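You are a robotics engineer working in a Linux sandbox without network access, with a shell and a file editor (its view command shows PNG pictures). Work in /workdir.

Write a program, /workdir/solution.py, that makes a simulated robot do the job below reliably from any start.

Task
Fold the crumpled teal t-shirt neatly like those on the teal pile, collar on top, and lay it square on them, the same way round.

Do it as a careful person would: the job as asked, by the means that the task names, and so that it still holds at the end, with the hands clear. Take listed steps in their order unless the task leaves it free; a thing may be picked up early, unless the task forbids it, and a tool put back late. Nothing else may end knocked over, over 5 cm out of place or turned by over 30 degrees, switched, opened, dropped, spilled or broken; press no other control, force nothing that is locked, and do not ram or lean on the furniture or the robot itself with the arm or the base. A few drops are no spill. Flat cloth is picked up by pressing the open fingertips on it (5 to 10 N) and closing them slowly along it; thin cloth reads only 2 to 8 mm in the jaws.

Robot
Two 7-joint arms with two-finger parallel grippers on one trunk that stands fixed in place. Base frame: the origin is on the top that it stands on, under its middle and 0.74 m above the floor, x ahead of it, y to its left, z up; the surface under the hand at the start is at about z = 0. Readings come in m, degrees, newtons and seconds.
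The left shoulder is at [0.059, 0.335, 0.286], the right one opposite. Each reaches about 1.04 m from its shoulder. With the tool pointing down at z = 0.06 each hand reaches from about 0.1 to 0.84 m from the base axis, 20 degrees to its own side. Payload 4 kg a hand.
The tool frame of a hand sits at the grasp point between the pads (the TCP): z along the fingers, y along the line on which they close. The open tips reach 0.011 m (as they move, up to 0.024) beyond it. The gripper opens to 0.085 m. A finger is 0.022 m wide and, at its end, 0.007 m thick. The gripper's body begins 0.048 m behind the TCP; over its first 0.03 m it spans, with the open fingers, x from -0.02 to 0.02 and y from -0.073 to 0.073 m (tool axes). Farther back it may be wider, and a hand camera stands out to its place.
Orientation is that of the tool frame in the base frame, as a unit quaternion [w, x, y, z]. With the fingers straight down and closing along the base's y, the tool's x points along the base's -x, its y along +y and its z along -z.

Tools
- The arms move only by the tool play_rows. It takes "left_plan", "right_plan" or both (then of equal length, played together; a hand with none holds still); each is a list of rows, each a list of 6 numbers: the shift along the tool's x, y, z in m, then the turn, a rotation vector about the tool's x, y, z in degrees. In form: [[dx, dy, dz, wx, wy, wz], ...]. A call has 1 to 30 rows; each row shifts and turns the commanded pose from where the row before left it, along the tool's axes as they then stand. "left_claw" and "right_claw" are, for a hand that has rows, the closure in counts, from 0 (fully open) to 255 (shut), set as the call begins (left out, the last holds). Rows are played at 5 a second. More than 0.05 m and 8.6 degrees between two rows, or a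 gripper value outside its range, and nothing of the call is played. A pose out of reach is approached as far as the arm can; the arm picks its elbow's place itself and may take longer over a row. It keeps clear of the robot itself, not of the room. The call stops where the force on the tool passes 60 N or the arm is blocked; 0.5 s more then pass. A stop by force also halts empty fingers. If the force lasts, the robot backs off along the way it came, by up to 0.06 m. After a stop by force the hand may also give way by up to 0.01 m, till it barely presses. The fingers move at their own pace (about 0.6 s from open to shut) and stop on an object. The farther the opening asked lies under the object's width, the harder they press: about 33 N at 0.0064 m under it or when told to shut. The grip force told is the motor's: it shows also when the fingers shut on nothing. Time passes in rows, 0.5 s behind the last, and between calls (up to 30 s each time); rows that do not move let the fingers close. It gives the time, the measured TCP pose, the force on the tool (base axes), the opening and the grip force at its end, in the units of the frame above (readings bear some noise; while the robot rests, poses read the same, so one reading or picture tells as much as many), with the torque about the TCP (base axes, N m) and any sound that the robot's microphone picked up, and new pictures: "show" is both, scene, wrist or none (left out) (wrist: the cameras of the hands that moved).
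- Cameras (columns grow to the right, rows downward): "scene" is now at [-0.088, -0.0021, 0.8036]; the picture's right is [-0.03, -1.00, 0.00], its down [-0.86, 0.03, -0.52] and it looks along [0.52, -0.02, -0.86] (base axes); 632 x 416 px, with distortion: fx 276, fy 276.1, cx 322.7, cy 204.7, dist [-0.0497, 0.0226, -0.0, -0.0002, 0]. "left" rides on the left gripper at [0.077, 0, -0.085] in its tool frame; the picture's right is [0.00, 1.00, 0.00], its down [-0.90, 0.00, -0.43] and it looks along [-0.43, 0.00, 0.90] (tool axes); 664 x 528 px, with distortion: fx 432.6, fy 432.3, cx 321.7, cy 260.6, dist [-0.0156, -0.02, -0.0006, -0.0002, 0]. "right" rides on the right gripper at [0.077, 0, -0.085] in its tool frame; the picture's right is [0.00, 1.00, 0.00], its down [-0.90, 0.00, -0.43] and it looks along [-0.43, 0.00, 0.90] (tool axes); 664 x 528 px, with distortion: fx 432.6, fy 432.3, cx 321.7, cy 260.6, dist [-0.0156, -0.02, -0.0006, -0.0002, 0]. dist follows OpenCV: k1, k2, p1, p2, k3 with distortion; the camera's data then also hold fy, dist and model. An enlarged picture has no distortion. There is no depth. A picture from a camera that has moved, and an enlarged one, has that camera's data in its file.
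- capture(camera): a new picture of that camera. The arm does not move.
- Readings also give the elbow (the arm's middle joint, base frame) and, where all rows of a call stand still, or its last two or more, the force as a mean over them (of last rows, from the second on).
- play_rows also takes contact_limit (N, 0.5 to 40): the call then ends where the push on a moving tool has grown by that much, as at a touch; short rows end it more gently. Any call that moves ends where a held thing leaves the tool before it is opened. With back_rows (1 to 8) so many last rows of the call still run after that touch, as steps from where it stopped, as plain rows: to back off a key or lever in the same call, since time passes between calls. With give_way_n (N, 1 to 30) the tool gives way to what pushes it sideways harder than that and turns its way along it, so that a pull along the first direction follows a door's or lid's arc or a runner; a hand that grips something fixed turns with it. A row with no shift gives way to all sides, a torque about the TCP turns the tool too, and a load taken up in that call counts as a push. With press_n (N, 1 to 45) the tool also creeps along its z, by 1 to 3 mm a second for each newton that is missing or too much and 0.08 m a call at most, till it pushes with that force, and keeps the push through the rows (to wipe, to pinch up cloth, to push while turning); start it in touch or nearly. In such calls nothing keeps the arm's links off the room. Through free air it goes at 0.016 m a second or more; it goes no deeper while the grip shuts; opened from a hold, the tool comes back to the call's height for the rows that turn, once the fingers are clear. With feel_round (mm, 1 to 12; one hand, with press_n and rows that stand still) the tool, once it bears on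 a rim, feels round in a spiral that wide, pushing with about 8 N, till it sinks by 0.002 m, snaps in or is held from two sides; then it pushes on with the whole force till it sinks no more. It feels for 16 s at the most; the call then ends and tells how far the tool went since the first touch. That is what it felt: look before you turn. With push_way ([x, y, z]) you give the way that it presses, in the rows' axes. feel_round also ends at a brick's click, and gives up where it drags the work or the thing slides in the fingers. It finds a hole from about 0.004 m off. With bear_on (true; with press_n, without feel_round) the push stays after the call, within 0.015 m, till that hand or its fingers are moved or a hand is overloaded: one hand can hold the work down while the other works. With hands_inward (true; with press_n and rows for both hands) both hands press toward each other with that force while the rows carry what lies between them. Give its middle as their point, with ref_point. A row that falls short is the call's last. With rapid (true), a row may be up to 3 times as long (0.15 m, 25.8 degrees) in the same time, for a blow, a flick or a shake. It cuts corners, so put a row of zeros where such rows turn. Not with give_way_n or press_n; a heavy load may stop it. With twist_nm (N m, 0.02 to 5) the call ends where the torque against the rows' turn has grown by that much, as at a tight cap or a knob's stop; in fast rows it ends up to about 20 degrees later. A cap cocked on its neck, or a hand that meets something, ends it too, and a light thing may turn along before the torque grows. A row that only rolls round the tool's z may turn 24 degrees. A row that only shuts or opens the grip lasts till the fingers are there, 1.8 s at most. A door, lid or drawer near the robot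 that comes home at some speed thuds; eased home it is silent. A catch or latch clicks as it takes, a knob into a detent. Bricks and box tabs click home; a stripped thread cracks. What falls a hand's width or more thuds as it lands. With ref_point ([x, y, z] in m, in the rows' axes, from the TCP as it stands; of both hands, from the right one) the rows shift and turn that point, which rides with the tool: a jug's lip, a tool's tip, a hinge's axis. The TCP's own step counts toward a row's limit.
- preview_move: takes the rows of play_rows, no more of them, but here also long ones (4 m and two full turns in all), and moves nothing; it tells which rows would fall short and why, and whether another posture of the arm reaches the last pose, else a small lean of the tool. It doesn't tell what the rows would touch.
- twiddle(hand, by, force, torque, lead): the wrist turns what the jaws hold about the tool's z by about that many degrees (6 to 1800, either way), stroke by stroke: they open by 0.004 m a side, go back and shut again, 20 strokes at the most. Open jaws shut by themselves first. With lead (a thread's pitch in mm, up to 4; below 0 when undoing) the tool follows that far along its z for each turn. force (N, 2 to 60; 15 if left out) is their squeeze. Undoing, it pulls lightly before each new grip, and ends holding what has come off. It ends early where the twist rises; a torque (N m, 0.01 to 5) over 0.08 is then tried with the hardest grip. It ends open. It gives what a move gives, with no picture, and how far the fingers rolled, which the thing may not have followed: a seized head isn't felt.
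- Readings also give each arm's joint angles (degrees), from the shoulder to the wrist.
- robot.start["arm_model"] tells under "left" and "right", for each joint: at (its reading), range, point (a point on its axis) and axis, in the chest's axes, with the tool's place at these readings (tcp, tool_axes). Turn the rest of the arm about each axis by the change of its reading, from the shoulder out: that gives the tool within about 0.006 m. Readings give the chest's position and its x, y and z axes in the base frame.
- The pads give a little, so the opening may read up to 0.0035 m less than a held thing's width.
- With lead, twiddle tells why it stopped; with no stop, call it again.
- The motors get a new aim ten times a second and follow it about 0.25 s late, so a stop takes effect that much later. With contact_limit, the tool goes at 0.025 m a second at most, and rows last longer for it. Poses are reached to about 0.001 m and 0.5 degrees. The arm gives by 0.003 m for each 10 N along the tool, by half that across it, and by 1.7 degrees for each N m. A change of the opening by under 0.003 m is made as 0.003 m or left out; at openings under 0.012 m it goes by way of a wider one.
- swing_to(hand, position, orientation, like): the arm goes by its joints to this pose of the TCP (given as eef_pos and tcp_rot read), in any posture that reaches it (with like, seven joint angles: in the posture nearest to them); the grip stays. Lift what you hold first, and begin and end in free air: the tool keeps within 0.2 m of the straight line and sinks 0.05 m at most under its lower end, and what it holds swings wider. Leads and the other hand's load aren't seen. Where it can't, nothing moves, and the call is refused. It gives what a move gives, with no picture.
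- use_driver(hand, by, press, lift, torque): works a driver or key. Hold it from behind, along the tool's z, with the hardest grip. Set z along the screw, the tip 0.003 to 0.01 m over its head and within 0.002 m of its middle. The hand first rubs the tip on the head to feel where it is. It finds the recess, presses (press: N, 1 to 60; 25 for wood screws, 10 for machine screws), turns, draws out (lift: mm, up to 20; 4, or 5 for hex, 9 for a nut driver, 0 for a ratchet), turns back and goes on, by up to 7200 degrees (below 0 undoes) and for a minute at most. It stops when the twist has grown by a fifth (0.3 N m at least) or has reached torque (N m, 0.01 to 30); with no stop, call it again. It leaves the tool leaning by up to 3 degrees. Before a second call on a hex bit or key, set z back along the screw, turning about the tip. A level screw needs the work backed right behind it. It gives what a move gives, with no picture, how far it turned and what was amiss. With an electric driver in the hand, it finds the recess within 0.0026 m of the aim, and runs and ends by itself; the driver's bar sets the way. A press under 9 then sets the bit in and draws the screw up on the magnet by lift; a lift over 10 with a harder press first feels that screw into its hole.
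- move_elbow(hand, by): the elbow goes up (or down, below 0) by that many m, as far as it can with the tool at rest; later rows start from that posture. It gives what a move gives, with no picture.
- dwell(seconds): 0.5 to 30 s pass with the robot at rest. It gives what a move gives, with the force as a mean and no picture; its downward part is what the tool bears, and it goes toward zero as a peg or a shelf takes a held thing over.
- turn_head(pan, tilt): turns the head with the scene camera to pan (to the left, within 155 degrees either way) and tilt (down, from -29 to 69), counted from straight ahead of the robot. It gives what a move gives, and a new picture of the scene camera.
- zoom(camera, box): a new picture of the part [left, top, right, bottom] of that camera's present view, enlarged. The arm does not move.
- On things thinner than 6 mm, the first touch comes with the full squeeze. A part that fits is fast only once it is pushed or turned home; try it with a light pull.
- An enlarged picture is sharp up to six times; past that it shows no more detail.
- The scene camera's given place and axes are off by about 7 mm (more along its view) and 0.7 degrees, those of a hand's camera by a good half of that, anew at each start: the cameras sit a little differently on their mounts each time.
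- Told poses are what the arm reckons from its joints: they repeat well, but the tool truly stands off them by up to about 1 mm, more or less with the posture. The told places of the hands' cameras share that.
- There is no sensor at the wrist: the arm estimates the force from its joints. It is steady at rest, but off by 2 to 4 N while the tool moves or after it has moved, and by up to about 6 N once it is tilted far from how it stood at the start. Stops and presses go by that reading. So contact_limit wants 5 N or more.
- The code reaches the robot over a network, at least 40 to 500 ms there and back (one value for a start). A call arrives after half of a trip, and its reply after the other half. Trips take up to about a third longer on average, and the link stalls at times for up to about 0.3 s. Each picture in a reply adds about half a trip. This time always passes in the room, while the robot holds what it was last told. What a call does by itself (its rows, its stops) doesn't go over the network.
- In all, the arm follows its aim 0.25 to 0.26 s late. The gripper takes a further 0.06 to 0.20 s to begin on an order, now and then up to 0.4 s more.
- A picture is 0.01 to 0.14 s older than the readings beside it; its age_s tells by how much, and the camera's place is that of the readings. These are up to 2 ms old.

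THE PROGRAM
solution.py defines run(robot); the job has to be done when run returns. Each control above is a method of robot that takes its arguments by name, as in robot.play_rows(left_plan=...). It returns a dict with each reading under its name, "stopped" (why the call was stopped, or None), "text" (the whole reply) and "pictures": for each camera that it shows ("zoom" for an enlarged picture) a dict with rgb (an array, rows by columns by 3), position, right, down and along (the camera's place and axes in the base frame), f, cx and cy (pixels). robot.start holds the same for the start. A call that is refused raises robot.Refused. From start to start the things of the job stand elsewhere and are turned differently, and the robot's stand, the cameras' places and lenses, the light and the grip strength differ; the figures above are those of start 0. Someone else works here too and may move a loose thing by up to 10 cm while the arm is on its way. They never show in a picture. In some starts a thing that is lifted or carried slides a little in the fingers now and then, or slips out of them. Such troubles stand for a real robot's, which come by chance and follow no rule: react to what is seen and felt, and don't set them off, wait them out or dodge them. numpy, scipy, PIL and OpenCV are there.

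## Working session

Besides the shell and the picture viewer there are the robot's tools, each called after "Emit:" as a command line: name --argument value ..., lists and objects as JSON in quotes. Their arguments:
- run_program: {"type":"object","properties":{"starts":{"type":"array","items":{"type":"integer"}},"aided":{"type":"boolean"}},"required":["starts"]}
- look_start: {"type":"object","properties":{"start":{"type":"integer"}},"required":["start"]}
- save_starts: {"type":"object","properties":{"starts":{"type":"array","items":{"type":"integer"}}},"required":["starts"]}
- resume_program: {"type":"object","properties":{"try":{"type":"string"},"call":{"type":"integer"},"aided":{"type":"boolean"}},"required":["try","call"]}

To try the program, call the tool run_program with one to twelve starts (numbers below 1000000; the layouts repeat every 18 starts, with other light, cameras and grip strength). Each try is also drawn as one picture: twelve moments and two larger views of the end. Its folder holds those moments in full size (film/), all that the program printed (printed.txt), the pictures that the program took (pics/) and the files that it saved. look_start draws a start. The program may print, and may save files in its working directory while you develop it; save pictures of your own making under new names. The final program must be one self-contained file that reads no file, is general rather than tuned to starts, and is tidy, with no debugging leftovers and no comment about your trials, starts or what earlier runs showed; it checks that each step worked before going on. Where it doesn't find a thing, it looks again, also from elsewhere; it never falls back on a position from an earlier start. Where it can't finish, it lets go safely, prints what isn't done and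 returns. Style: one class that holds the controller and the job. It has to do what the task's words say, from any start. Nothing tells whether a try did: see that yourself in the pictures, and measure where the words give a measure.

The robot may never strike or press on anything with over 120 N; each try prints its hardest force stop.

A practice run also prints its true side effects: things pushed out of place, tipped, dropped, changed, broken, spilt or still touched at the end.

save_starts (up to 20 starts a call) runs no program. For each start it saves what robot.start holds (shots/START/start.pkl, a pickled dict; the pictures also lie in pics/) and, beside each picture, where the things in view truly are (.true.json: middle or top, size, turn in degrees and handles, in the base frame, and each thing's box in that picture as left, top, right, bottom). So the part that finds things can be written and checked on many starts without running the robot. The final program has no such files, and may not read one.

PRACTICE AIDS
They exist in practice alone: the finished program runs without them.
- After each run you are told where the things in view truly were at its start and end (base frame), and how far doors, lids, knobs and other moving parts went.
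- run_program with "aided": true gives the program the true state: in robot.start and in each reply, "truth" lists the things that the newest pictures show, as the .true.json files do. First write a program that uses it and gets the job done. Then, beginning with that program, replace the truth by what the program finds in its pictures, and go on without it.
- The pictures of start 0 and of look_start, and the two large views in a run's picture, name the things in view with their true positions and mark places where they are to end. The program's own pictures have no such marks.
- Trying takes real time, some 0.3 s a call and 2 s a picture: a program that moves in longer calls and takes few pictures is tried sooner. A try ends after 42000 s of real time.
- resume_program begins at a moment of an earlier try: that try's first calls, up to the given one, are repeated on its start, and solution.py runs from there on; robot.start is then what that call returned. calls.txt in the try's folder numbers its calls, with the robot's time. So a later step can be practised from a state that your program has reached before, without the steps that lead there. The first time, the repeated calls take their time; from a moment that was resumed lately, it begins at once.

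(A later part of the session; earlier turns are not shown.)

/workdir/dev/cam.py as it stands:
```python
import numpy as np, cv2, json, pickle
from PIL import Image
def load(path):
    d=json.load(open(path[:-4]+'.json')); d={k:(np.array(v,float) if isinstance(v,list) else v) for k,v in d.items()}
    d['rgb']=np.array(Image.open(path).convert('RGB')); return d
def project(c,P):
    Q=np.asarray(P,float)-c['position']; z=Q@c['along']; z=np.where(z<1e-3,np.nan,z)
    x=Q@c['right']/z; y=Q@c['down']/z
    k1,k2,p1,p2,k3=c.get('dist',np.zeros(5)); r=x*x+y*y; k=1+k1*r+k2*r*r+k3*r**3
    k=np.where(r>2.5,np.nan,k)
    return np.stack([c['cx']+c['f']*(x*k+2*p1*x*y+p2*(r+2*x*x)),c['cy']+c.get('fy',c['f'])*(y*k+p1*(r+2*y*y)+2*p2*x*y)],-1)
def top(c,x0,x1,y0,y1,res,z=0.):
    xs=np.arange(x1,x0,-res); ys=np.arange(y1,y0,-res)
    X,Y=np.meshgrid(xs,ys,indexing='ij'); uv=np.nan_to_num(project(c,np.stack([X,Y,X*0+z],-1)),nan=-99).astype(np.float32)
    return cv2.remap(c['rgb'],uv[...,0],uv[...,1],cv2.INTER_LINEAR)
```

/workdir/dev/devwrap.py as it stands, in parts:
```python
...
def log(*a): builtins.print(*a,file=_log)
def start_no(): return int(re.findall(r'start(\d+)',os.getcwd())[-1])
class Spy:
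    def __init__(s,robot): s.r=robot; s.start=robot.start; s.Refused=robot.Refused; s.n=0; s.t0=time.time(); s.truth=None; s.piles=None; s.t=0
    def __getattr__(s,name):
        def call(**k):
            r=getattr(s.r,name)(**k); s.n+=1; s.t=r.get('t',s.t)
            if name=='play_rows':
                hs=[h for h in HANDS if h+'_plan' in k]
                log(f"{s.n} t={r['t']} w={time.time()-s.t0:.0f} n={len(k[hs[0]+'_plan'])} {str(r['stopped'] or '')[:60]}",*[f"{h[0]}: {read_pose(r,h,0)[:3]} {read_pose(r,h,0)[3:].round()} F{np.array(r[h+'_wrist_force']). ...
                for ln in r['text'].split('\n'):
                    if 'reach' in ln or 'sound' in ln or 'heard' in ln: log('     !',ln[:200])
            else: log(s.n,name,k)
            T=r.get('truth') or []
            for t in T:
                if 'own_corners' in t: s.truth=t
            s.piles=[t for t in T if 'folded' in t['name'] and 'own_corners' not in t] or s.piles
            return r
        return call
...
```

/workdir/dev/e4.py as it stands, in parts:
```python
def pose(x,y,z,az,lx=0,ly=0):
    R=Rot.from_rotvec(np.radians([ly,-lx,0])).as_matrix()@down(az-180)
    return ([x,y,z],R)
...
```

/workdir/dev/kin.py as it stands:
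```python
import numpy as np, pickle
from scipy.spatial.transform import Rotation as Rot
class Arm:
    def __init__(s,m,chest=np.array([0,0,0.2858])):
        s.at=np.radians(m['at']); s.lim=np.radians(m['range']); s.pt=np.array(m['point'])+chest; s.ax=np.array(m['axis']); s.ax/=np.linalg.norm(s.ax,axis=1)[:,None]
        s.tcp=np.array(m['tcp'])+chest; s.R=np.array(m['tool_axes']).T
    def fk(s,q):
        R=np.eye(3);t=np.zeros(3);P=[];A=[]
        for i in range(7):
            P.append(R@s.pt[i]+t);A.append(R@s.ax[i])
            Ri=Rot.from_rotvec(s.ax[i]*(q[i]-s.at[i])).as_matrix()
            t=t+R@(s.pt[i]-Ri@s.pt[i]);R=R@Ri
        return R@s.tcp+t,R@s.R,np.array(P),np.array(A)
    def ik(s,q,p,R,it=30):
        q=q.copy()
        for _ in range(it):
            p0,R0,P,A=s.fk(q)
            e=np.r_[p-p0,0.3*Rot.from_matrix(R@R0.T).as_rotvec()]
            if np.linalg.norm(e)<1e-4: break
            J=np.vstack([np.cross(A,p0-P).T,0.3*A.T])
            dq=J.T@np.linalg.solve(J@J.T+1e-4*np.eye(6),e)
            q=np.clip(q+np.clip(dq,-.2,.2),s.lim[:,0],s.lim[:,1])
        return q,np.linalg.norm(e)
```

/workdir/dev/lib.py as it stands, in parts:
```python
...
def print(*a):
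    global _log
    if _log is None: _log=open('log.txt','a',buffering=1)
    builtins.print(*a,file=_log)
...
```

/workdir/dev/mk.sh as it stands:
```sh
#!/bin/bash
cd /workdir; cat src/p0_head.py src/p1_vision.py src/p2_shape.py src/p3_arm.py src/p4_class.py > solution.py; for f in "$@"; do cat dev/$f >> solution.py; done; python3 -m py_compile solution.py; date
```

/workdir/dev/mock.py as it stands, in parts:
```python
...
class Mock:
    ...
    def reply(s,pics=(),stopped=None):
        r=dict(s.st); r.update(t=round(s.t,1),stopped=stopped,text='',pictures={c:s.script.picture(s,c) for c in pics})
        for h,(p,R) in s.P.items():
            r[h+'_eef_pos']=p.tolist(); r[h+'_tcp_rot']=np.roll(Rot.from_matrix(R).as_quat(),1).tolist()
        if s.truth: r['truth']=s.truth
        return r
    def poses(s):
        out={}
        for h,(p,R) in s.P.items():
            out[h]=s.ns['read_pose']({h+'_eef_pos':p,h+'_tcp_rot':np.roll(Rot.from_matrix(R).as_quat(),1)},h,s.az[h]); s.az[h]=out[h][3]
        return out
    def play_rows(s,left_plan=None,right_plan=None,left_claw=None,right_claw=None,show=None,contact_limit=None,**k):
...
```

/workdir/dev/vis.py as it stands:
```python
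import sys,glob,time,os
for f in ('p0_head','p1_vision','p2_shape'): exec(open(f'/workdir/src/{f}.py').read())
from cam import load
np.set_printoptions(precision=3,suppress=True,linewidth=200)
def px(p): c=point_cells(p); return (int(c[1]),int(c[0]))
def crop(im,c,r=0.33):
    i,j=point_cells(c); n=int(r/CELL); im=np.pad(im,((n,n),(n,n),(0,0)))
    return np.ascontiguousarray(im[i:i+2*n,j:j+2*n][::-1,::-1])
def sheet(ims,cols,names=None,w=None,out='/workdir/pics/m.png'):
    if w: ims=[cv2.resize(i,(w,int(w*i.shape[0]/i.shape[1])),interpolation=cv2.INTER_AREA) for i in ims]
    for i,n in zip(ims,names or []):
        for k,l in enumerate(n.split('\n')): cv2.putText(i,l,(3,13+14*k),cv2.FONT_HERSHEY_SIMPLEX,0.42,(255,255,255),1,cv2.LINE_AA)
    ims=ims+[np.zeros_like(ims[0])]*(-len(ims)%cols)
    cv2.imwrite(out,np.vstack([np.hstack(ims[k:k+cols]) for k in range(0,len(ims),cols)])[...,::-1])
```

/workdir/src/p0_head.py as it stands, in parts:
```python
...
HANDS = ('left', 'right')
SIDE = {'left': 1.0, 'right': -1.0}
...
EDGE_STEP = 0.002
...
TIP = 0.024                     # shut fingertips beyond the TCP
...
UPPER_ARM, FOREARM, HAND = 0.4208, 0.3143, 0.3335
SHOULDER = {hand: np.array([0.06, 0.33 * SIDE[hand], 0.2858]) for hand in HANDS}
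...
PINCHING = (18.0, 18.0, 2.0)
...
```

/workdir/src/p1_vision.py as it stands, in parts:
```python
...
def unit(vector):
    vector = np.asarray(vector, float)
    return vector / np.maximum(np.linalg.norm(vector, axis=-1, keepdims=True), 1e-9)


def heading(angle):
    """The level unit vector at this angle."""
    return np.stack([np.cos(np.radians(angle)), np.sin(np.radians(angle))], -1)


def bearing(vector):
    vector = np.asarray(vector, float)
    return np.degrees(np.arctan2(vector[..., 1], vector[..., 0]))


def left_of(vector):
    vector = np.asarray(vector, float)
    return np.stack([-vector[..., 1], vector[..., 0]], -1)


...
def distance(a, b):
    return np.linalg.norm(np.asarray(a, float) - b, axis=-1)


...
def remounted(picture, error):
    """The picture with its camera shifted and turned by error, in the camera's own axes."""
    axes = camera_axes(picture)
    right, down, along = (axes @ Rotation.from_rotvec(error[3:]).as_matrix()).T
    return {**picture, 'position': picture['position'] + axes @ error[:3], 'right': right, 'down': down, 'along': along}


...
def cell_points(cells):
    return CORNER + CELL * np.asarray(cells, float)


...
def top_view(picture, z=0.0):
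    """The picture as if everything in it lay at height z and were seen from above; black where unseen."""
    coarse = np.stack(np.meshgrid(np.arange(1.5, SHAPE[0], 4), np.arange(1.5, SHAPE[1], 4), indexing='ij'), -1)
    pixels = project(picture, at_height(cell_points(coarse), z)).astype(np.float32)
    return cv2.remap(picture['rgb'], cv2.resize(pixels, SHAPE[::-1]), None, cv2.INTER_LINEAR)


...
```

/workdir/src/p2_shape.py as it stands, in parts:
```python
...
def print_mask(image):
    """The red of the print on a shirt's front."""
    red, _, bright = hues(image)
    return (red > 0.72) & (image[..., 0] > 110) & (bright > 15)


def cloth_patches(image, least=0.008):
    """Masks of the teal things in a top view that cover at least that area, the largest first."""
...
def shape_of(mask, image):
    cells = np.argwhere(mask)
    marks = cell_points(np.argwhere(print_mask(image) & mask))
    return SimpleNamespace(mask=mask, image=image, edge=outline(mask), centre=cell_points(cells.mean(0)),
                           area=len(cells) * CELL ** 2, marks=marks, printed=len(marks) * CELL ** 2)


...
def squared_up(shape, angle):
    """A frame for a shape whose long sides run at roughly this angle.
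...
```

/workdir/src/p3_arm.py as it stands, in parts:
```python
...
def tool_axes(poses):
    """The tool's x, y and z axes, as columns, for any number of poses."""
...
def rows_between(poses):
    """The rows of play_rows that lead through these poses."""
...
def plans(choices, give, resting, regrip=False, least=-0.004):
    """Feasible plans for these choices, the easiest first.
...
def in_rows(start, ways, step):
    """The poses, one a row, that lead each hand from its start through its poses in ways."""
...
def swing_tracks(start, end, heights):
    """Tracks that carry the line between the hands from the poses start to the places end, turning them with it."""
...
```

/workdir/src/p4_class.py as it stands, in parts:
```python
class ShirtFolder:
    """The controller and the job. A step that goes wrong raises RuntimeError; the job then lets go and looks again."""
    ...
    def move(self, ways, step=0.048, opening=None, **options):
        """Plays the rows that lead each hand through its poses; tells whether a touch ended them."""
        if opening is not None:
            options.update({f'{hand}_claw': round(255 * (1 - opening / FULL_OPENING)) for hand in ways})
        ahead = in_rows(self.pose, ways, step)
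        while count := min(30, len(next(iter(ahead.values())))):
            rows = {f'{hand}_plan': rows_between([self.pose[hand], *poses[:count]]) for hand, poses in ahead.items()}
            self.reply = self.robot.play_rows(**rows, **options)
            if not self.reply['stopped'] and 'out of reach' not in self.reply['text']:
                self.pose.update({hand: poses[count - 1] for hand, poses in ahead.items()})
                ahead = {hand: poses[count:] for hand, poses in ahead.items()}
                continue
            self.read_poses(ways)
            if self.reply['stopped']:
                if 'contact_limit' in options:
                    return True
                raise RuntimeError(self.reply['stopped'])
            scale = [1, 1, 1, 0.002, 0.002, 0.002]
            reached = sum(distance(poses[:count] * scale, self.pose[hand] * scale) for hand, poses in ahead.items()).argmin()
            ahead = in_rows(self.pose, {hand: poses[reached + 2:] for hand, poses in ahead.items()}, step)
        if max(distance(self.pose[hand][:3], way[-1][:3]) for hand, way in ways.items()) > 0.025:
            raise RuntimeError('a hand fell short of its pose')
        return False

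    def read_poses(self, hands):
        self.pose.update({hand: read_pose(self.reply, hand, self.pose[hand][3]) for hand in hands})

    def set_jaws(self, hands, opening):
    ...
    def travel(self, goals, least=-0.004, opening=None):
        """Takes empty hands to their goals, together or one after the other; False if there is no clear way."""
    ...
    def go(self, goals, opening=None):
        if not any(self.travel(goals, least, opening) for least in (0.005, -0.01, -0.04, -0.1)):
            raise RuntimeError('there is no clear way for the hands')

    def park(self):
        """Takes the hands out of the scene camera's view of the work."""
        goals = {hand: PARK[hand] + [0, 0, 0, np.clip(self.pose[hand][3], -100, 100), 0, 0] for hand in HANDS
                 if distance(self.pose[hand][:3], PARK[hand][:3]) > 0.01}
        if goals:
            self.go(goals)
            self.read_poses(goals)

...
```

```bash
cd /workdir && rm -rf runs/006_start174/pics/*_zoom.png.tmp; python3 - <<'E'
p='dev/devwrap.py'; s=open(p).read()
s=s.replace("            r=getattr(s.r,name)(**k); s.n+=1;","            if s.n>s.max_calls or time.time()-s.t0>s.max_wall or s.t>s.max_t: log('GUARD'); builtins.print('GUARD',s.n,s.t); raise SystemExit\n            r=getattr(s.r,name)(**k); s.n+=1;")
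s=s.replace("class Spy:\n","class Spy:\n    max_calls=260; max_wall=6300; max_t=330\n")
s=s.replace("""o={r[h+'_opening']}" for h in hs])""","""o={r[h+'_opening']} e{np.round(r[h+'_elbow'],2)} j{np.round(r[h+'_joint angles']).astype(int)}" for h in hs])""")
open(p,'w').write(s)
p='src/p4_class.py'; s=open(p).read()
old=s[s.index("        ahead = in_rows(self.pose, ways, step)\n"):s.index("    def read_poses")]
new='''        ahead = in_rows(self.pose, ways, step)
        shortfalls = 0
        while shortfalls < 4 and (count := min(30, len(next(iter(ahead.values()))))):
            rows = {f'{hand}_plan': rows_between([self.pose[hand], *poses[:count]]) for hand, poses in ahead.items()}
            self.reply = self.robot.play_rows(**rows, **options)
            if not self.reply['stopped'] and 'out of reach' not in self.reply['text']:
                self.pose.update({hand: poses[count - 1] for hand, poses in ahead.items()})
                ahead = {hand: poses[count:] for hand, poses in ahead.items()}
                continue
            self.read_poses(ways)
            if self.reply['stopped']:
                if 'contact_limit' in options:
                    return True
                raise RuntimeError(self.reply['stopped'])
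            shortfalls += 1
            scale = [1, 1, 1, 0.002, 0.002, 0.002]
            reached = sum(distance(poses[:count] * scale, self.pose[hand] * scale) for hand, poses in ahead.items()).argmin()
            ahead = in_rows(self.pose, {hand: poses[reached + 1 + shortfalls:] for hand, poses in ahead.items()}, step)
        if max(distance(self.pose[hand][:3], way[-1][:3]) for hand, way in ways.items()) > 0.025:
            raise RuntimeError('a hand fell short of its pose')
        return False

'''
s=s.replace(old,new); open(p,'w').write(s)
E
cat > dev/e7.py <<'E'
def run(robot):
    R=Spy(robot); R.max_calls=330; R.max_wall=600; R.max_t=420
    s=ShirtFolder(R); k=start_no()//18; rec=[]; rng=np.random.default_rng(k)
    keep=lambda tag,rows=None: rec.append((tag,rows,{h:(s.pose[h].copy(),s.reply[h+'_joint angles'],s.reply[h+'_elbow']) for h in HANDS},s.reply['text'][:400] if s.reply.get('stopped') or 'reach' in s.reply['text'] else ''))
    plain=s.move
    def move(ways,step=0.048,**o):
        A=in_rows(s.pose,ways,step); n=len(next(iter(A.values())))
        for i in range(0,n,5):
            part={h:A[h][i:i+5] for h in A}; plain(part,step=0.0495); keep('move',part)
    s.move=move; keep('start')
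    P=lambda *a:np.array(a,float)
    try:
        s.park()
        if k==0:
            for az in(0,45,-45):
                s.go({h:P(.325,.14*SIDE[h],.465,az*SIDE[h],0,0) for h in HANDS})
                s.move({h:[P(.53,.14*SIDE[h],.45,az*SIDE[h],0,0),P(.14,.14*SIDE[h],.08,az*SIDE[h],-18,0)] for h in HANDS}); s.park()
            for h in HANDS: s.reply=R.move_elbow(hand=h,by=0.2); keep('elbow '+h); log(s.reply['text'][:300])
        elif k==1:
            for turn in(90,-90,120,-120):
                s.go({h:P(.325,.14*SIDE[h],.465,0,0,0) for h in HANDS})
                way=-heading(turn+180)
                s.move(swing_tracks(s.pose,{h:P(.35,0)-.2*way+.14*SIDE[h]*heading(90+turn) for h in HANDS},[.465]*6))
                s.move({h:[s.pose[h]+np.r_[.42*way,-.37,0,0,0]] for h in HANDS}); s.park()
        else:
            for n in range(14):
                g={h:P(rng.uniform(.14,.55),SIDE[h]*rng.uniform(-.05,.4),.1,rng.uniform(-120,120),0,0) for h in HANDS}
                f=plans([({h:g[h][None] for h in HANDS},0)],[PINCHING],s.pose)
                if f and s.travel({h:t[0] for h,t in f[0].tracks.items()}) and n%2: s.park()
    except RuntimeError as e: print('TROUBLE',e)
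    finally: pickle.dump(rec,open('rec.pkl','wb'))
    print(len(rec))
E
cd dev; ./mk.sh devwrap.py e7.py
```

```text
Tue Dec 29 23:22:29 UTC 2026
```

Emit:
run_program --starts '[0,18,36,54]'

```text
start 0: the program ran to its end; ended at 60 s after 34 calls; force stops 0; side effects: none; picture: runs/007_start0/film.png
truly, at the start (base frame, m): teal t-shirt middle [0.361, 0.02, 0.026], its own corners (two of the hem, then the upper outer ends) [[0.344, 0.029, 0.001], [0.37, -0.033, 0.001], [0.387, -0.071, 0.005], [0.305, 0.101, 0.001]], the middle of its top edge [0.346, -0.094, 0.001], 23% lying open; folded teal t-shirt middle [0.332, 0.443, 0.031], turned 91.0 degrees; folded teal t-shirt middle [0.334, 0.44, 0.01], turned 89.0 degrees
truly, at the end (base frame, m): teal t-shirt middle [0.361, 0.02, 0.026], its own corners (two of the hem, then the upper outer ends) [[0.344, 0.029, 0.001], [0.37, -0.033, 0.001], [0.387, -0.071, 0.005], [0.305, 0.101, 0.001]], the middle of its top edge [0.346, -0.094, 0.001], 23% lying open; folded teal t-shirt middle [0.332, 0.443, 0.031], turned 91.0 degrees; folded teal t-shirt middle [0.334, 0.44, 0.01], turned 89.0 degrees
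35

start 18: the program ran to its end; ended at 16 s after 9 calls; force stops 0; side effects: none; picture: runs/007_start18/film.png
truly, at the start (base frame, m): teal t-shirt middle [0.361, 0.02, 0.026], its own corners (two of the hem, then the upper outer ends) [[0.344, 0.029, 0.001], [0.37, -0.033, 0.001], [0.387, -0.071, 0.005], [0.305, 0.101, 0.001]], the middle of its top edge [0.346, -0.094, 0.001], 23% lying open; folded teal t-shirt middle [0.332, 0.443, 0.031], turned 91.0 degrees; folded teal t-shirt middle [0.334, 0.44, 0.01], turned 89.0 degrees
truly, at the end (base frame, m): teal t-shirt middle [0.361, 0.02, 0.026], its own corners (two of the hem, then the upper outer ends) [[0.344, 0.029, 0.001], [0.37, -0.033, 0.001], [0.387, -0.071, 0.005], [0.305, 0.101, 0.001]], the middle of its top edge [0.346, -0.094, 0.001], 23% lying open
TROUBLE a hand fell short of its pose
9

start 36: the program ran to its end; ended at 139 s after 77 calls; force stops 0; side effects: none; picture: runs/007_start36/film.png
truly, at the start (base frame, m): teal t-shirt middle [0.361, 0.02, 0.026], its own corners (two of the hem, then the upper outer ends) [[0.344, 0.029, 0.001], [0.37, -0.033, 0.001], [0.387, -0.071, 0.005], [0.305, 0.101, 0.001]], the middle of its top edge [0.346, -0.094, 0.001], 23% lying open; folded teal t-shirt middle [0.332, 0.443, 0.031], turned 91.0 degrees; folded teal t-shirt middle [0.334, 0.44, 0.01], turned 89.0 degrees
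truly, at the end (base frame, m): teal t-shirt middle [0.361, 0.02, 0.026], its own corners (two of the hem, then the upper outer ends) [[0.344, 0.029, 0.001], [0.37, -0.033, 0.001], [0.387, -0.071, 0.005], [0.305, 0.101, 0.001]], the middle of its top edge [0.346, -0.094, 0.001], 23% lying open; folded teal t-shirt middle [0.332, 0.443, 0.031], turned 91.0 degrees; folded teal t-shirt middle [0.334, 0.44, 0.01], turned 89.0 degrees
78

start 54: the program ran to its end; ended at 21 s after 11 calls; force stops 1, the hardest at 65 N; side effects: none; picture: runs/007_start54/film.png
truly, at the start (base frame, m): teal t-shirt middle [0.361, 0.02, 0.026], its own corners (two of the hem, then the upper outer ends) [[0.344, 0.029, 0.001], [0.37, -0.033, 0.001], [0.387, -0.071, 0.005], [0.305, 0.101, 0.001]], the middle of its top edge [0.346, -0.094, 0.001], 23% lying open; folded teal t-shirt middle [0.332, 0.443, 0.031], turned 91.0 degrees; folded teal t-shirt middle [0.334, 0.44, 0.01], turned 89.0 degrees
truly, at the end (base frame, m): teal t-shirt middle [0.361, 0.02, 0.026], its own corners (two of the hem, then the upper outer ends) [[0.344, 0.029, 0.001], [0.37, -0.033, 0.001], [0.387, -0.071, 0.005], [0.305, 0.101, 0.001]], the middle of its top edge [0.346, -0.094, 0.001], 23% lying open; folded teal t-shirt middle [0.332, 0.443, 0.031], turned 91.0 degrees; folded teal t-shirt middle [0.334, 0.44, 0.01], turned 89.0 degrees
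TROUBLE stopped in row 5 (left hand): the force on the tool passed its limit at 65 N (the readings are from after the stop) (hand on the other arm); the commanded pose is now the measured one
11
```

```bash
cd /workdir/runs; tail -5 007_start54/log.txt | cut -c1-330; tail -4 007_start18/log.txt | cut -c1-330; tail -5 007_start0/log.txt | cut -c1-400; python3 - <<'E'
import pickle,numpy as np
np.set_printoptions(precision=2,suppress=True,linewidth=200)
rec=pickle.load(open('/workdir/runs/007_start0/rec.pkl','rb'))
for tag,rows,st,txt in rec[:16]+rec[-4:]: print(tag,st['left'][0],np.round(st['left'][1]),np.array(st['left'][2]))
E
```

```text
7 t=12.9 w=22 n=5  l: [0.265 0.111 0.166] [23.  0.  0.] F[ 1.  0. -1.] o=0.0853 e[0.15 0.33 0.7 ] j[  5  14 -50 121  14  51 -85] r: [ 0.414 -0.106  0.166] [17. -0. -0.] F[-0. -2.  2.] o=0.0853 e[ 0.22 -0.28  0.67] j[ 20  24 -17 101   8  57 -23]
8 t=14.7 w=25 n=5  l: [0.21  0.074 0.125] [54. -0.  0.] F[ 0.  1. -1.] o=0.0853 e[0.17 0.28 0.69] j[  26   17  -41  125   16   43 -132] r: [ 0.394 -0.035  0.125] [-4. -0. -0.] F[2. 0. 2.] o=0.0853 e[ 0.24 -0.22  0.65] j[ 34  29 -11 100   7  52 -51]
9 t=16.2 w=27 n=3  l: [0.176 0.058 0.101] [72.  0.  0.] F[1. 1. 0.] o=0.0853 e[0.17 0.25 0.68] j[  40   19  -33  128   18   37 -159] r: [0.377 0.008 0.101] [-16.  -0.  -0.] F[ 1. -1.  1.] o=0.0853 e[ 0.24 -0.18  0.64] j[ 41  33  -8  98   5  50 -67]
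10 t=18.7 w=32 n=5  l: [0.239 0.033 0.121] [ 65.  18. -11.] F[-0.  1. -0.] o=0.0853 e[0.09 0.26 0.7 ] j[  72   11    1  138   42   20 -175] r: [ 0.287 -0.041  0.121] [-12. -11.   5.] F[1. 1. 1.] o=0.0853 e[ 0.22 -0.25  0.67] j[ 30  25 -15 111  -7  50 -52]
11 t=20.9 w=36 n=5 stopped in row 5 (left hand): the force on the tool passed i l: [0.235 0.029 0.128] [ 64.   1. -11.] F[-1.  1. -1.] o=0.0812 e[0.16 0.29 0.69] j[  28   15  -31  127    5   30 -125] r: [ 0.292 -0.062  0.115] [-11.  -1.   9.] F[-1. -1.  2.] o=0.0853 e[ 0.17 -0.27  0.69] j[ 30  18 -15 124  -5  33 -51]
7 t=11.8 w=20 n=5  l: [0.275 0.073 0.466] [24. -0.  0.] F[ 2.  1. -2.] o=0.0852 e[0.1  0.32 0.7 ] j[ 26   6 -28  67   3 108 -77] r: [ 0.388 -0.179  0.464] [24. -0. -0.] F[ 0. -1.  0.] o=0.0852 e[ 0.12 -0.32  0.7 ] j[ 17   9 -10  63   2 108  -2]
8 t=13.6 w=24 n=5  l: [ 0.226 -0.038  0.466] [54. -0.  0.] F[ 1.  1. -2.] o=0.0852 e[0.15 0.24 0.69] j[  48   18  -29   54    9  111 -127] r: [ 0.453 -0.201  0.464] [54. -0. -0.] F[ 0. -1.  0.] o=0.0852 e[ 0.18 -0.31  0.69] j[ 11  17 -12  53   4 111  33]
9 t=15.7 w=27 n=5  l: [ 0.211 -0.132  0.467] [75. -0. -1.] F[-0. -0. -1.] o=0.0852 e[0.14 0.14 0.65] j[  69   30   -6   33    3  118 -148] r: [ 0.482 -0.201  0.464] [78. -0. -0.] F[0. 1. 0.] o=0.0852 e[ 0.22 -0.31  0.68] j[  9  22 -16  46   7 113  57]
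     ! left hand out of reach, approached as far as the arm can: row 4 (row 4: joint 6 at its end (1 is at the shoulder); short by 0.013 m and 3.0 degrees)
left_wrist_torque: [0.25, 0.1, -0.08]
left_opening: 0.0852
left_grasp_force: 0.1
left_joint angles: [-14.8, 0.1, -10.9, 97.9, 0.0, 82.0, 48.5]
left_elbow: [0.0579, 0.3351, 0.707]
start [   0.4     0.23    0.3  -180.      0.11    0.11] [-15.   8. -35.  96.   5.  77. 159.] [0.11 0.35 0.7 ]
move [   0.39    0.28    0.31 -151.43    0.07    0.07] [-18.   5. -29.  97.   2.  79. 140.] [0.09 0.35 0.71]
move [   0.38    0.32    0.32 -122.86    0.03    0.03] [-21.   2. -24.  97.   1.  80. 120.] [0.07 0.34 0.71]
move [   0.37    0.35    0.33 -100.      0.      0.  ] [-24.   0. -20.  97.   0.  82. 104.] [0.06 0.34 0.71]
move [  0.37   0.27   0.38 -64.06  -0.1    0.01] [-16.   1. -26.  88.   0.  91.  54.] [0.06 0.34 0.71]
move [  0.35   0.2    0.43 -28.47  -0.05   0.  ] [ -6.   3. -32.  78.   2. 100.   3.] [0.07 0.34 0.71]
move [0.33 0.14 0.47 0.   0.   0.  ] [  4.   5. -36.  69.   3. 107. -39.] [0.09 0.34 0.7 ]
move [0.53 0.14 0.45 0.   0.   0.  ] [ 14.  34. -26.  30.  16. 118. -28.] [0.29 0.28 0.64]
move [ 0.37  0.14  0.3   0.   -7.5   0.  ] [  5.  15. -30.  90.   3.  84. -35.] [0.17 0.33 0.69]
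move [  0.21   0.14   0.14   0.   -15.     0.  ] [ 12.  15. -33. 125.  -2.  53. -43.] [0.17 0.32 0.69]
move [  0.14   0.14   0.08   0.   -18.     0.  ] [ 18.  23. -35. 136.  -2.  36. -50.] [0.22 0.29 0.67]
move [  0.24   0.17   0.17   0.   -11.57   0.  ] [  4.  10. -32. 122.  -2.  58. -36.] [0.13 0.33 0.7 ]
move [ 0.33  0.25  0.26  0.   -5.14  0.  ] [ -8.   3. -24. 109.  -0.  73. -15.] [0.08 0.34 0.71]
move [0.37 0.35 0.33 0.   0.   0.  ] [-18.   0. -14.  98.  -0.  82.   5.] [0.06 0.34 0.71]
move [ 0.35  0.2   0.43 32.01 -0.   -0.1 ] [ -1.   3. -27.  78.   2. 100. -58.] [0.08 0.34 0.71]
move [ 0.33  0.14  0.47 45.    0.    0.  ] [  8.   5. -32.  69.   3. 107. -84.] [0.1  0.33 0.7 ]
move [  0.33   0.25   0.26 -45.    -5.14   0.  ] [ -5.   3. -21. 109.  -0.  73.  29.] [0.08 0.34 0.71]
move [  0.37   0.35   0.33 -45.     0.     0.  ] [-15.   0. -11.  98.  -0.  82.  49.] [0.06 0.34 0.71]
elbow left [  0.37   0.35   0.33 -44.52   0.11  -0.04] [-15.   0. -11.  98.   0.  82.  48.] [0.06 0.34 0.71]
elbow right [  0.37   0.35   0.33 -44.52   0.11  -0.04] [-15.   0. -11.  98.   0.  82.  48.] [0.06 0.34 0.71]
```

```bash
cd /workdir/dev; cat > t_ik.py <<'E'
import pickle,numpy as np
from kin import *
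for f in ('p0_head','p1_vision','p2_shape','p3_arm'): exec(open(f'/workdir/src/{f}.py').read())
np.set_printoptions(precision=2,suppress=True,linewidth=200)
S=pickle.load(open('/workdir/shots/0/start.pkl','rb')); A={h:Arm(S['arm_model'][h]) for h in HANDS}
def swivel(h,e,w):
    way=unit(w-SHOULDER[h]); up=unit([0,0,1]-way*way[2]); d=e-SHOULDER[h]
    return np.degrees(np.arctan2(d@np.cross(up,way),d@up))
D=[]
for st in(0,18,36,54):
    rec=pickle.load(open(f'/workdir/runs/007_start{st}/rec.pkl','rb'))
    for h in HANDS:
        qf=np.radians(rec[0][2][h][1])
        for a,b in zip(rec,rec[1:]):
            if not b[1] or h not in b[1]: continue
            q=np.radians(a[2][h][1])
            for p in b[1][h]:
                R=tool_axes(p); q,e=A[h].ik(q,p[:3]-TIP*R[:,2],R); qf,_=A[h].ik(qf,p[:3]-TIP*R[:,2],R)
            w=p[:3]-HAND*R[:,2]; p0=a[2][h][0]; w0=p0[:3]-HAND*tool_axes(p0)[:,2]
            D.append([st,SIDE[h],swivel(h,np.array(a[2][h][2]),w0),swivel(h,np.array(b[2][h][2]),w),swivel(h,A[h].fk(q)[2][3],w),swivel(h,A[h].fk(qf)[2][3],w),np.abs(np.degrees(q)-b[2][h][1]).max(),bearing(w0-SHOULDER[h]),bearing(w-SHOULDER[h]),distance(w[:2],SHOULDER[h][:2]),w[2],bool(b[3])])
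D=np.array(D); print(len(D),'step err',np.abs(D[:,3]-D[:,4]).mean(),np.percentile(np.abs(D[:,3]-D[:,4]),[50,90,100]),'free-run',np.percentile(np.abs(D[:,3]-D[:,5]),[50,90,100]),'swivel',np.percentile(D[:,3]*D[:,1],[0,5,50,95,100]))
print(D[(D[:,0]==36)&(D[:,1]==1)][:40,2:].round(2)); print(D[(D[:,0]==54)&(D[:,1]==1)][-4:,2:])
E
python3 t_ik.py
```

```text
254 step err 0.3557610735546982 [0.15 0.77 7.99] free-run [ 0.57  8.9  28.81] swivel [-16.48  -3.63   5.59  43.38  67.07]
[[ 54.44  45.69  46.2   46.2    0.27  -3.04  -1.11   0.36   0.63   0.  ]
 [ 45.69  33.83  34.32  34.6    0.34  -1.11   1.28   0.34   0.65   0.  ]
 [ 33.83  20.22  20.17  20.81   0.27   1.28   3.69   0.31   0.66   0.  ]
 [ 20.22  11.98  11.32  11.48   0.9    3.69  -6.39   0.31   0.62   0.  ]
 [ 11.98  11.41  11.97  12.04   0.85  -6.39 -16.45   0.31   0.58   0.  ]
 [ 11.41  13.33  13.33  13.53   1.14 -16.45 -26.51   0.31   0.54   0.  ]
 [ 13.33  14.32  14.04  14.42   0.94 -26.51 -36.57   0.31   0.5    0.  ]
 [ 14.32  13.72  14.    13.97   1.   -36.57 -46.63   0.31   0.46   0.  ]
 [ 13.72  12.13  12.6   12.96   0.87 -46.63 -52.68   0.31   0.43   0.  ]
 [ 12.13  16.85  16.35  17.2    1.05 -52.68 -55.91   0.33   0.45   0.  ]
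 [ 16.85  23.05  22.79  23.14   0.48 -55.91 -59.11   0.35   0.45   0.  ]
 [ 23.05  30.1   30.05  30.11   0.3  -59.11 -62.3    0.37   0.45   0.  ]
 [ 30.1   37.8   37.71  37.77   0.39 -62.3  -65.52   0.38   0.44   0.  ]
 [ 37.8   38.97  39.27  39.3    0.35 -65.52 -66.15   0.39   0.43   0.  ]
 [ 38.97  41.04  40.53  40.88   0.66 -66.15 -41.28   0.36   0.52   0.  ]
 [ 41.04  47.06  46.6   46.21   0.34 -41.28 -16.26   0.33   0.6    0.  ]
 [ 47.06  57.98  57.51  56.65   0.3  -16.26   3.69   0.31   0.66   0.  ]
 [ 57.98  50.36  50.84  49.56   0.56   3.69  -1.07   0.3    0.61   0.  ]
 [ 50.36  43.23  43.28  42.6    0.61  -1.07  -6.04   0.29   0.55   0.  ]
 [ 43.23  36.81  37.64  36.64   0.61  -6.04 -11.04   0.28   0.5    0.  ]
 [ 36.81  32.96  32.82  32.42   0.82 -11.04 -16.01   0.27   0.44   0.  ]
 [ 32.96  32.27  32.31  31.7    0.62 -16.01 -17.03   0.27   0.43   0.  ]
 [ 32.27  36.44  36.35  36.01   1.04 -17.03 -41.2    0.35   0.45   0.  ]
 [ 36.44  38.55  38.39  37.72   0.35 -41.2  -50.87   0.38   0.43   0.  ]
 [ 38.55  38.87  39.3   38.3    0.94 -50.87 -31.44   0.36   0.52   0.  ]
 [ 38.87  42.45  41.57  40.91   1.01 -31.44 -11.9    0.33   0.6    0.  ]
 [ 42.45  51.21  50.03  48.14   1.06 -11.9    3.69   0.31   0.66   0.  ]
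 [ 51.21  47.81  48.29  45.13   0.5    3.69   4.85   0.29   0.61   0.  ]
 [ 47.81  44.71  44.57  41.95   0.33   4.85   5.97   0.27   0.55   0.  ]
 [ 44.71  41.56  41.27  38.5    0.14   5.97   7.     0.26   0.5    0.  ]
 [ 41.56  37.61  38.1   35.48   0.64   7.     7.9    0.24   0.44   0.  ]
 [ 37.61  37.42  36.68  34.71   0.64   7.9    8.06   0.24   0.43   0.  ]
 [ 37.42  36.16  36.04  33.76   0.27   8.06  10.37   0.28   0.45   0.  ]
 [ 36.16  33.96  33.71  31.71   0.35  10.37  12.3    0.29   0.45   0.  ]
 [ 33.96  29.06  29.08  27.02   0.28  12.3   16.21   0.22   0.43   0.  ]
 [ 29.06  19.91  19.13  14.63   1.29  16.21   8.45   0.27   0.56   0.  ]
 [ 19.91  18.26  17.3   13.13   1.43   8.45   3.69   0.31   0.66   0.  ]
 [ 18.26  11.67  19.66  19.11  17.21   3.69 -14.05   0.31   0.5    0.  ]
 [ 11.67   8.36  13.78  19.44  13.03 -14.05 -21.16   0.31   0.43   0.  ]
 [  8.36  10.57  10.97  24.15   0.64 -21.16 -20.87   0.36   0.45   0.  ]]
[[ 11.68  12.99  13.66  13.97   0.85 -34.27 -46.92   0.3    0.5    0.  ]
 [ 12.99  13.56  13.51  13.94   0.38 -46.92 -59.56   0.3    0.46   0.  ]
 [ 13.56  12.34  12.87  13.18   0.75 -59.56 -67.17   0.3    0.43   0.  ]
 [ 12.34   0.94   1.02   1.04   0.56 -67.17 -71.63   0.24   0.43   0.  ]]
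```

```bash
cd /workdir/dev; cat > t_face.py <<'E'
import re,glob,sys
from vis import *
ims=[];names=[]
for d in sorted(glob.glob(f'/workdir/runs/{sys.argv[1]}_start*')):
    Z=sorted(glob.glob(d+'/pics/*_zoom.png'),key=lambda f:int(f.split('/')[-1].split('_')[0])); nz=0;c=0
    for ln in open(d+'/log.txt').read().split('\n')[:400]:
        nz+=bool(re.match(r'\d+ zoom',ln))
        if 'front_faces_robot' in ln and c<2:
            c+=1; p=load(Z[nz-1]); im=p['rgb']; ims.append(cv2.resize(im,(320,210))); names.append(f"{d.split('start')[1]} {ln.split()[-1]} {print_mask(im).mean():.4f}")
sheet(ims,5,names)
E
python3 t_face.py 006
```

```text
(no output)
```

View /workdir/pics/m.png

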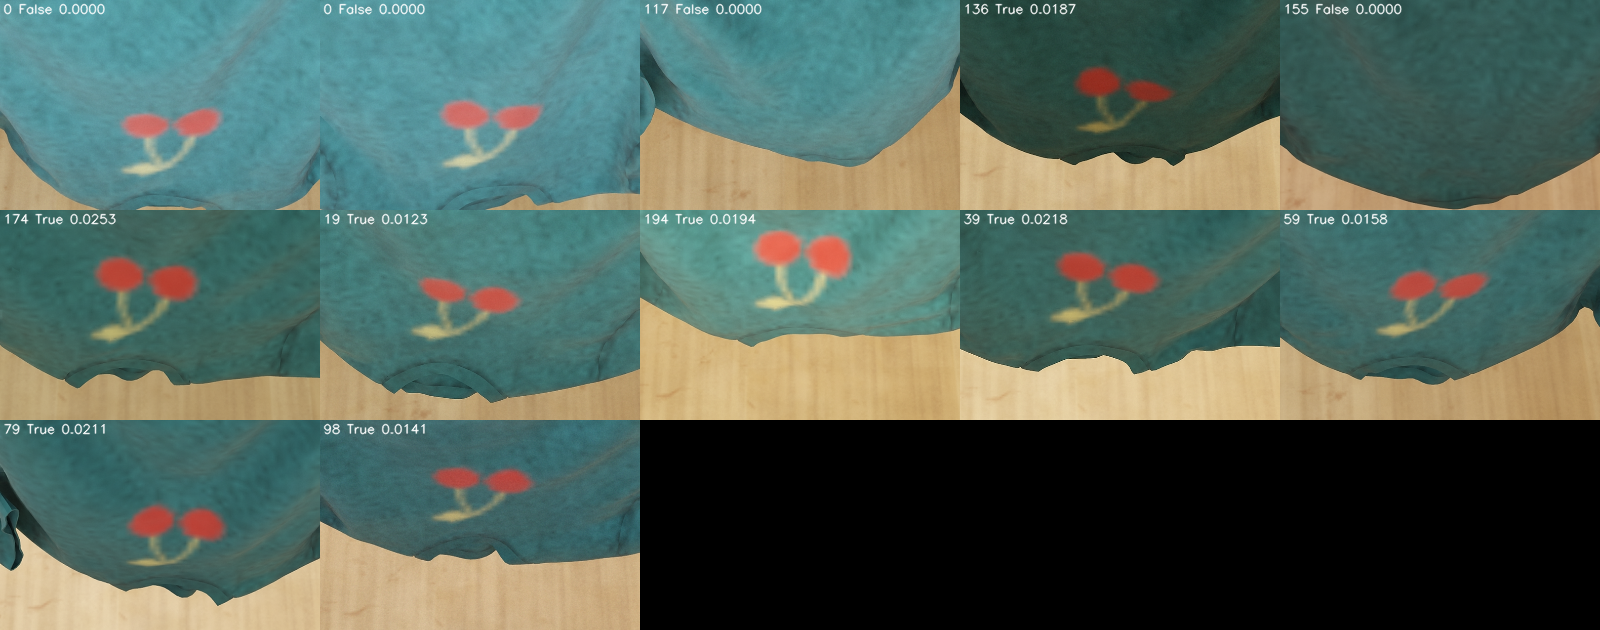

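```bash
cd /workdir/dev; cat > pk.py <<'E'
"""pk.py run size half cols start:look ... : top views of the given LOOKs"""
import sys,re,glob,pickle
from vis import *
def look(run,st,n,z=0.004):
    d=glob.glob(f'/workdir/runs/{run}_start{st}')[0]; M=pickle.load(open(d+'/mounts.pkl','rb'))
    Z=sorted(glob.glob(d+'/pics/*_zoom.png'),key=lambda f:int(f.split('/')[-1].split('_')[0])); nz=0
    for ln in open(d+'/log.txt'):
        nz+=bool(re.match(r'\d+ zoom',ln))
        if re.match(rf'\s+LOOK {n} ',ln): break
    im=top_view(remounted(load(Z[nz-1]),M['scene']),z); c=re.search(r"own_corners': (\[\[.*?\]\])",ln); c=np.mean(eval(c[1]),0) if c else np.array([.33,0])
    return im,min(cloth_patches(im),key=lambda q:distance(cell_points(np.argwhere(q).mean(0)),c)),ln
if __name__=='__main__':
    run,size,half,cols=sys.argv[1],int(sys.argv[2]),float(sys.argv[3]),int(sys.argv[4]); ims=[]
    for a in sys.argv[5:]:
        im,P,ln=look(run,*a.split(':')); c=np.argwhere(P); ims.append(cv2.resize(crop(im,cell_points((c.min(0)+c.max(0))/2),half),(size,size),interpolation=cv2.INTER_CUBIC))
    sheet(ims,cols,sys.argv[5:])
E
python3 pk.py 006 400 0.27 4 0:59 39:62 98:51 117:49 155:49 174:53 39:71 155:58
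```

```text
(no output)
```

View /workdir/pics/m.png

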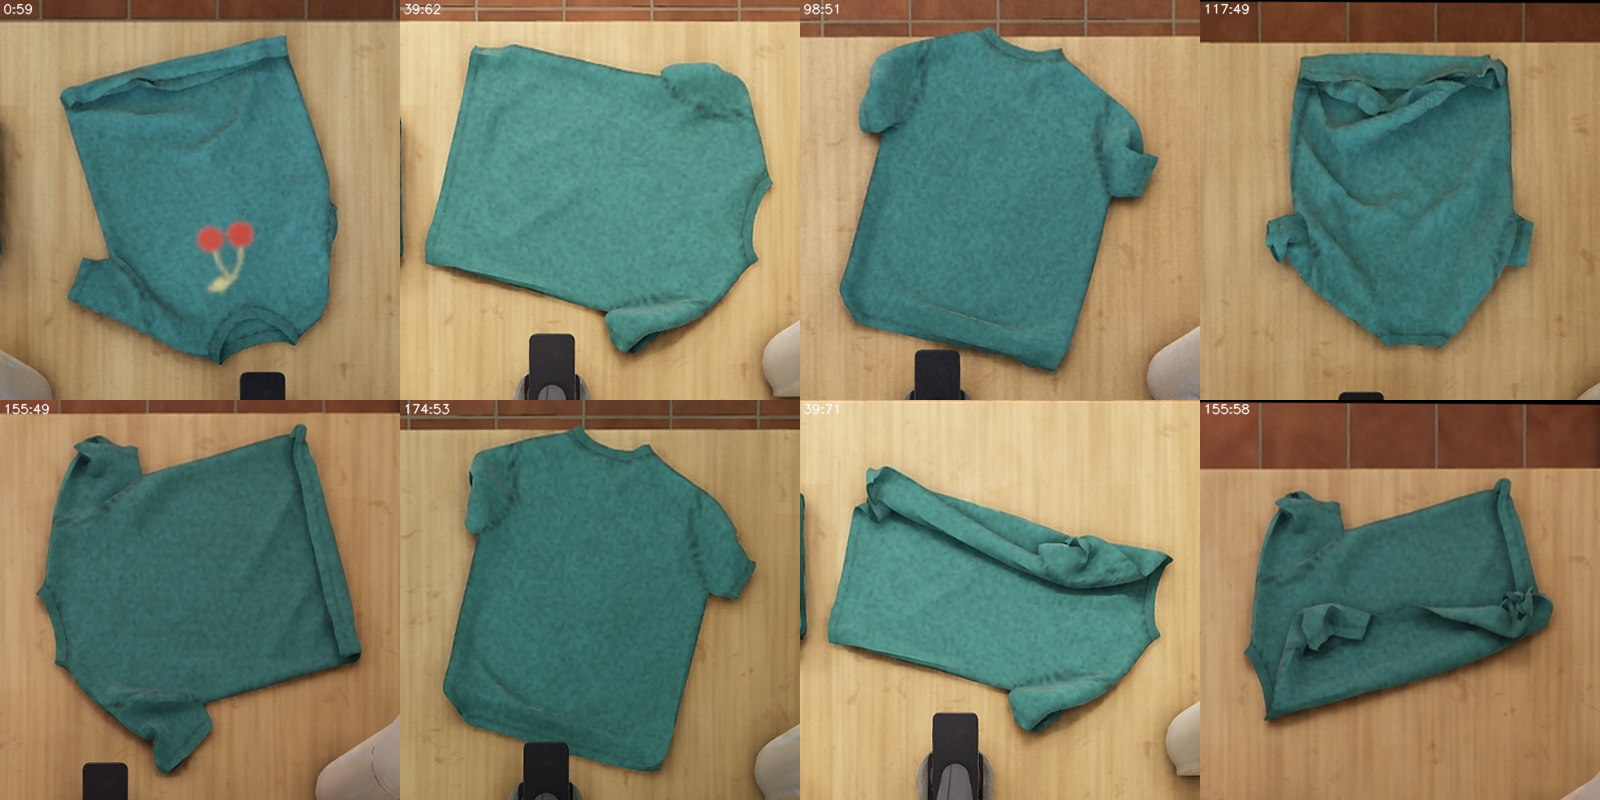

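```bash
cd /workdir/dev; cat > t_neck.py <<'E'
from pk import *
def profile(edge,across,sign=1):
    near=abs(edge[:,1]-np.asarray(across)[...,None])<EDGE_STEP
    return sign*np.where(near,sign*edge[:,0],-1).max(-1)
for a,ang in (('19:54',0),('79:59',-15),('136:61',90),('39:62',-105),('98:51',-15),('174:53',-15),('0:59',-165),('117:49',180),('155:49',105),('19:64',0),('19:73',0),('79:68',-15),('79:77',-15),('136:70',90),('136:81',90),('39:71',-105),('39:80',-105),('155:58',105),('155:68',105),('19:82',0),('79:86',-15),('39:89',-105)):
    im,P,ln=look('006',*a.split(':')); sh=shape_of(P,im); f=squared_up(sh,ang)
    across=np.arange(-0.14,0.14,0.002); top=profile(f.edge,across); off=np.linspace(-.064,.064,65)
    col=np.where(abs(off)<.05,-.018*(1-(off/.05)**2),-.4*(abs(off)-.05))
    W=np.lib.stride_tricks.sliding_window_view(top,65)-col; k=W.std(1).argmin(); u=across[k+32]
    neck=np.array(eval(re.search(r"neck': (\[.*?\])",ln)[1]))-f.origin
    print(a,f'ang={f.angle:.1f} L={f.length:.3f} W={f.width:.3f} A={sh.area:.3f} neck={u:.3f} true={neck@left_of(heading(f.angle)):.3f} res={W[k].std()*1000:.1f} sh={np.round(1000*(f.length-profile(f.edge,u+np.array([-.125,-.09,-.05,0,.05,.09,.125])))).clip(0,999)} ext={f.edge[:,1].min():.3f},{f.edge[:,1].max():.3f} hem={np.round(1000*profile(f.edge,np.array([-.14,-.07,0,.07,.14]),-1)).clip(-99,99)}')
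E
python3 t_neck.py
```

```text
19:54 ang=3.5 L=0.421 W=0.316 A=0.133 neck=0.010 true=0.004 res=4.1 sh=[42. 30.  5. 18.  4. 21. 34.] ext=-0.213,0.194 hem=[-3. -6.  1.  3. 12.]
79:59 ang=-17.3 L=0.426 W=0.312 A=0.136 neck=0.012 true=0.010 res=1.4 sh=[35. 23.  3. 18.  0. 23. 41.] ext=-0.214,0.201 hem=[ 0.  2.  0. -5. -7.]
136:61 ang=88.9 L=0.424 W=0.317 A=0.137 neck=0.008 true=0.009 res=2.5 sh=[39. 23.  0. 14.  3. 24. 41.] ext=-0.210,0.208 hem=[ 2. -1.  2. -2. -0.]
39:62 ang=-104.4 L=0.436 W=0.313 A=0.137 neck=0.008 true=0.009 res=2.5 sh=[39. 21.  0. 16.  6. 26. 45.] ext=-0.208,0.197 hem=[ 1.  2.  0. -1. -2.]
98:51 ang=-15.8 L=0.424 W=0.318 A=0.135 neck=0.014 true=0.008 res=2.8 sh=[40. 24.  3. 15.  0. 19. 38.] ext=-0.203,0.201 hem=[ 3.  5.  1. -4.  6.]
174:53 ang=-13.8 L=0.427 W=0.315 A=0.134 neck=0.014 true=0.012 res=2.6 sh=[41. 27.  4. 19.  0. 23. 41.] ext=-0.211,0.191 hem=[-0. -4.  4.  1. 24.]
0:59 ang=-162.8 L=0.413 W=0.309 A=0.122 neck=-0.004 true=-0.005 res=2.8 sh=[59. 29.  4. 14.  0. 20. 78.] ext=-0.225,0.157 hem=[-5. -2. -0.  6. 11.]
117:49 ang=181.6 L=0.394 W=0.294 A=0.107 neck=0.010 true=0.007 res=11.9 sh=[ 73.  44.  14.   4.  12.  57. 103.] ext=-0.186,0.174 hem=[39. -2. -0.  5. 16.]
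155:49 ang=106.0 L=0.404 W=0.316 A=0.132 neck=0.004 true=0.003 res=5.7 sh=[41. 26.  3.  9.  1. 22. 43.] ext=-0.226,0.234 hem=[ 0. -2. -0.  2.  7.]
19:64 ang=1.6 L=0.426 W=0.231 A=0.100 neck=0.056 true=0.051 res=3.1 sh=[ 34.  23.   0.  15.   3. 999. 999.] ext=-0.177,0.122 hem=[99.  3.  0. -2. 99.]
19:73 ang=4.1 L=0.431 W=0.154 A=0.067 neck=0.014 true=0.009 res=3.3 sh=[999.  27.   2.  13.   1. 999. 999.] ext=-0.079,0.086 hem=[99.  4.  0.  7. 99.]
79:68 ang=-18.4 L=0.425 W=0.237 A=0.103 neck=0.054 true=0.060 res=3.9 sh=[ 31.  17.   1.  17.   7. 999. 999.] ext=-0.178,0.140 hem=[ 99.   2.  -0. -13.  99.]
79:77 ang=-16.1 L=0.430 W=0.156 A=0.068 neck=0.012 true=0.014 res=1.9 sh=[999.  20.   0.  14.   1. 108. 999.] ext=-0.084,0.103 hem=[99.  3.  6.  2. 99.]
136:70 ang=88.3 L=0.431 W=0.231 A=0.100 neck=0.056 true=0.061 res=3.5 sh=[ 35.  20.   0.  15.   6. 999. 999.] ext=-0.170,0.119 hem=[99.  7.  0. -8. 99.]
136:81 ang=90.5 L=0.432 W=0.157 A=0.067 neck=0.014 true=0.019 res=2.6 sh=[999.  22.   1.  13.   2. 999. 999.] ext=-0.086,0.083 hem=[99.  5.  0. -7. 99.]
39:71 ang=-106.3 L=0.433 W=0.229 A=0.097 neck=0.058 true=0.066 res=6.4 sh=[ 39.  21.   2.  19.  16. 999. 999.] ext=-0.157,0.129 hem=[99.  1. -2. -3. 99.]
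39:80 ang=-109.0 L=0.430 W=0.134 A=0.063 neck=0.012 true=0.016 res=4.0 sh=[999.  30.   0.  17.  10. 999. 999.] ext=-0.099,0.077 hem=[99. 94. -5.  8. 99.]
155:58 ang=105.9 L=0.401 W=0.212 A=0.088 neck=0.044 true=0.064 res=8.7 sh=[ 43.  28.  12.   6.   6. 999. 999.] ext=-0.174,0.112 hem=[ 99.   0.   1. -11.  99.]
155:68 ang=106.7 L=0.403 W=0.127 A=0.049 neck=0.000 true=0.011 res=28.0 sh=[999. 999.  22.   6.   1. 999. 999.] ext=-0.066,0.065 hem=[99. 99.  5. 99. 99.]
19:82 ang=6.4 L=0.209 W=0.161 A=0.032 neck=0.002 true=0.009 res=3.7 sh=[999. 999.   3.  11.   0. 999. 999.] ext=-0.083,0.082 hem=[99.  0. -0.  3. 99.]
79:86 ang=-16.4 L=0.213 W=0.181 A=0.037 neck=-0.018 true=0.024 res=5.4 sh=[999. 999.   4.   6.   4.   9. 119.] ext=-0.091,0.109 hem=[99. -0. -0. -0. 99.]
39:89 ang=-107.9 L=0.213 W=0.185 A=0.035 neck=0.008 true=0.015 res=6.8 sh=[999.  38.  11.  14.   1.  94. 999.] ext=-0.104,0.096 hem=[99.  7. -0.  0. 99.]
```

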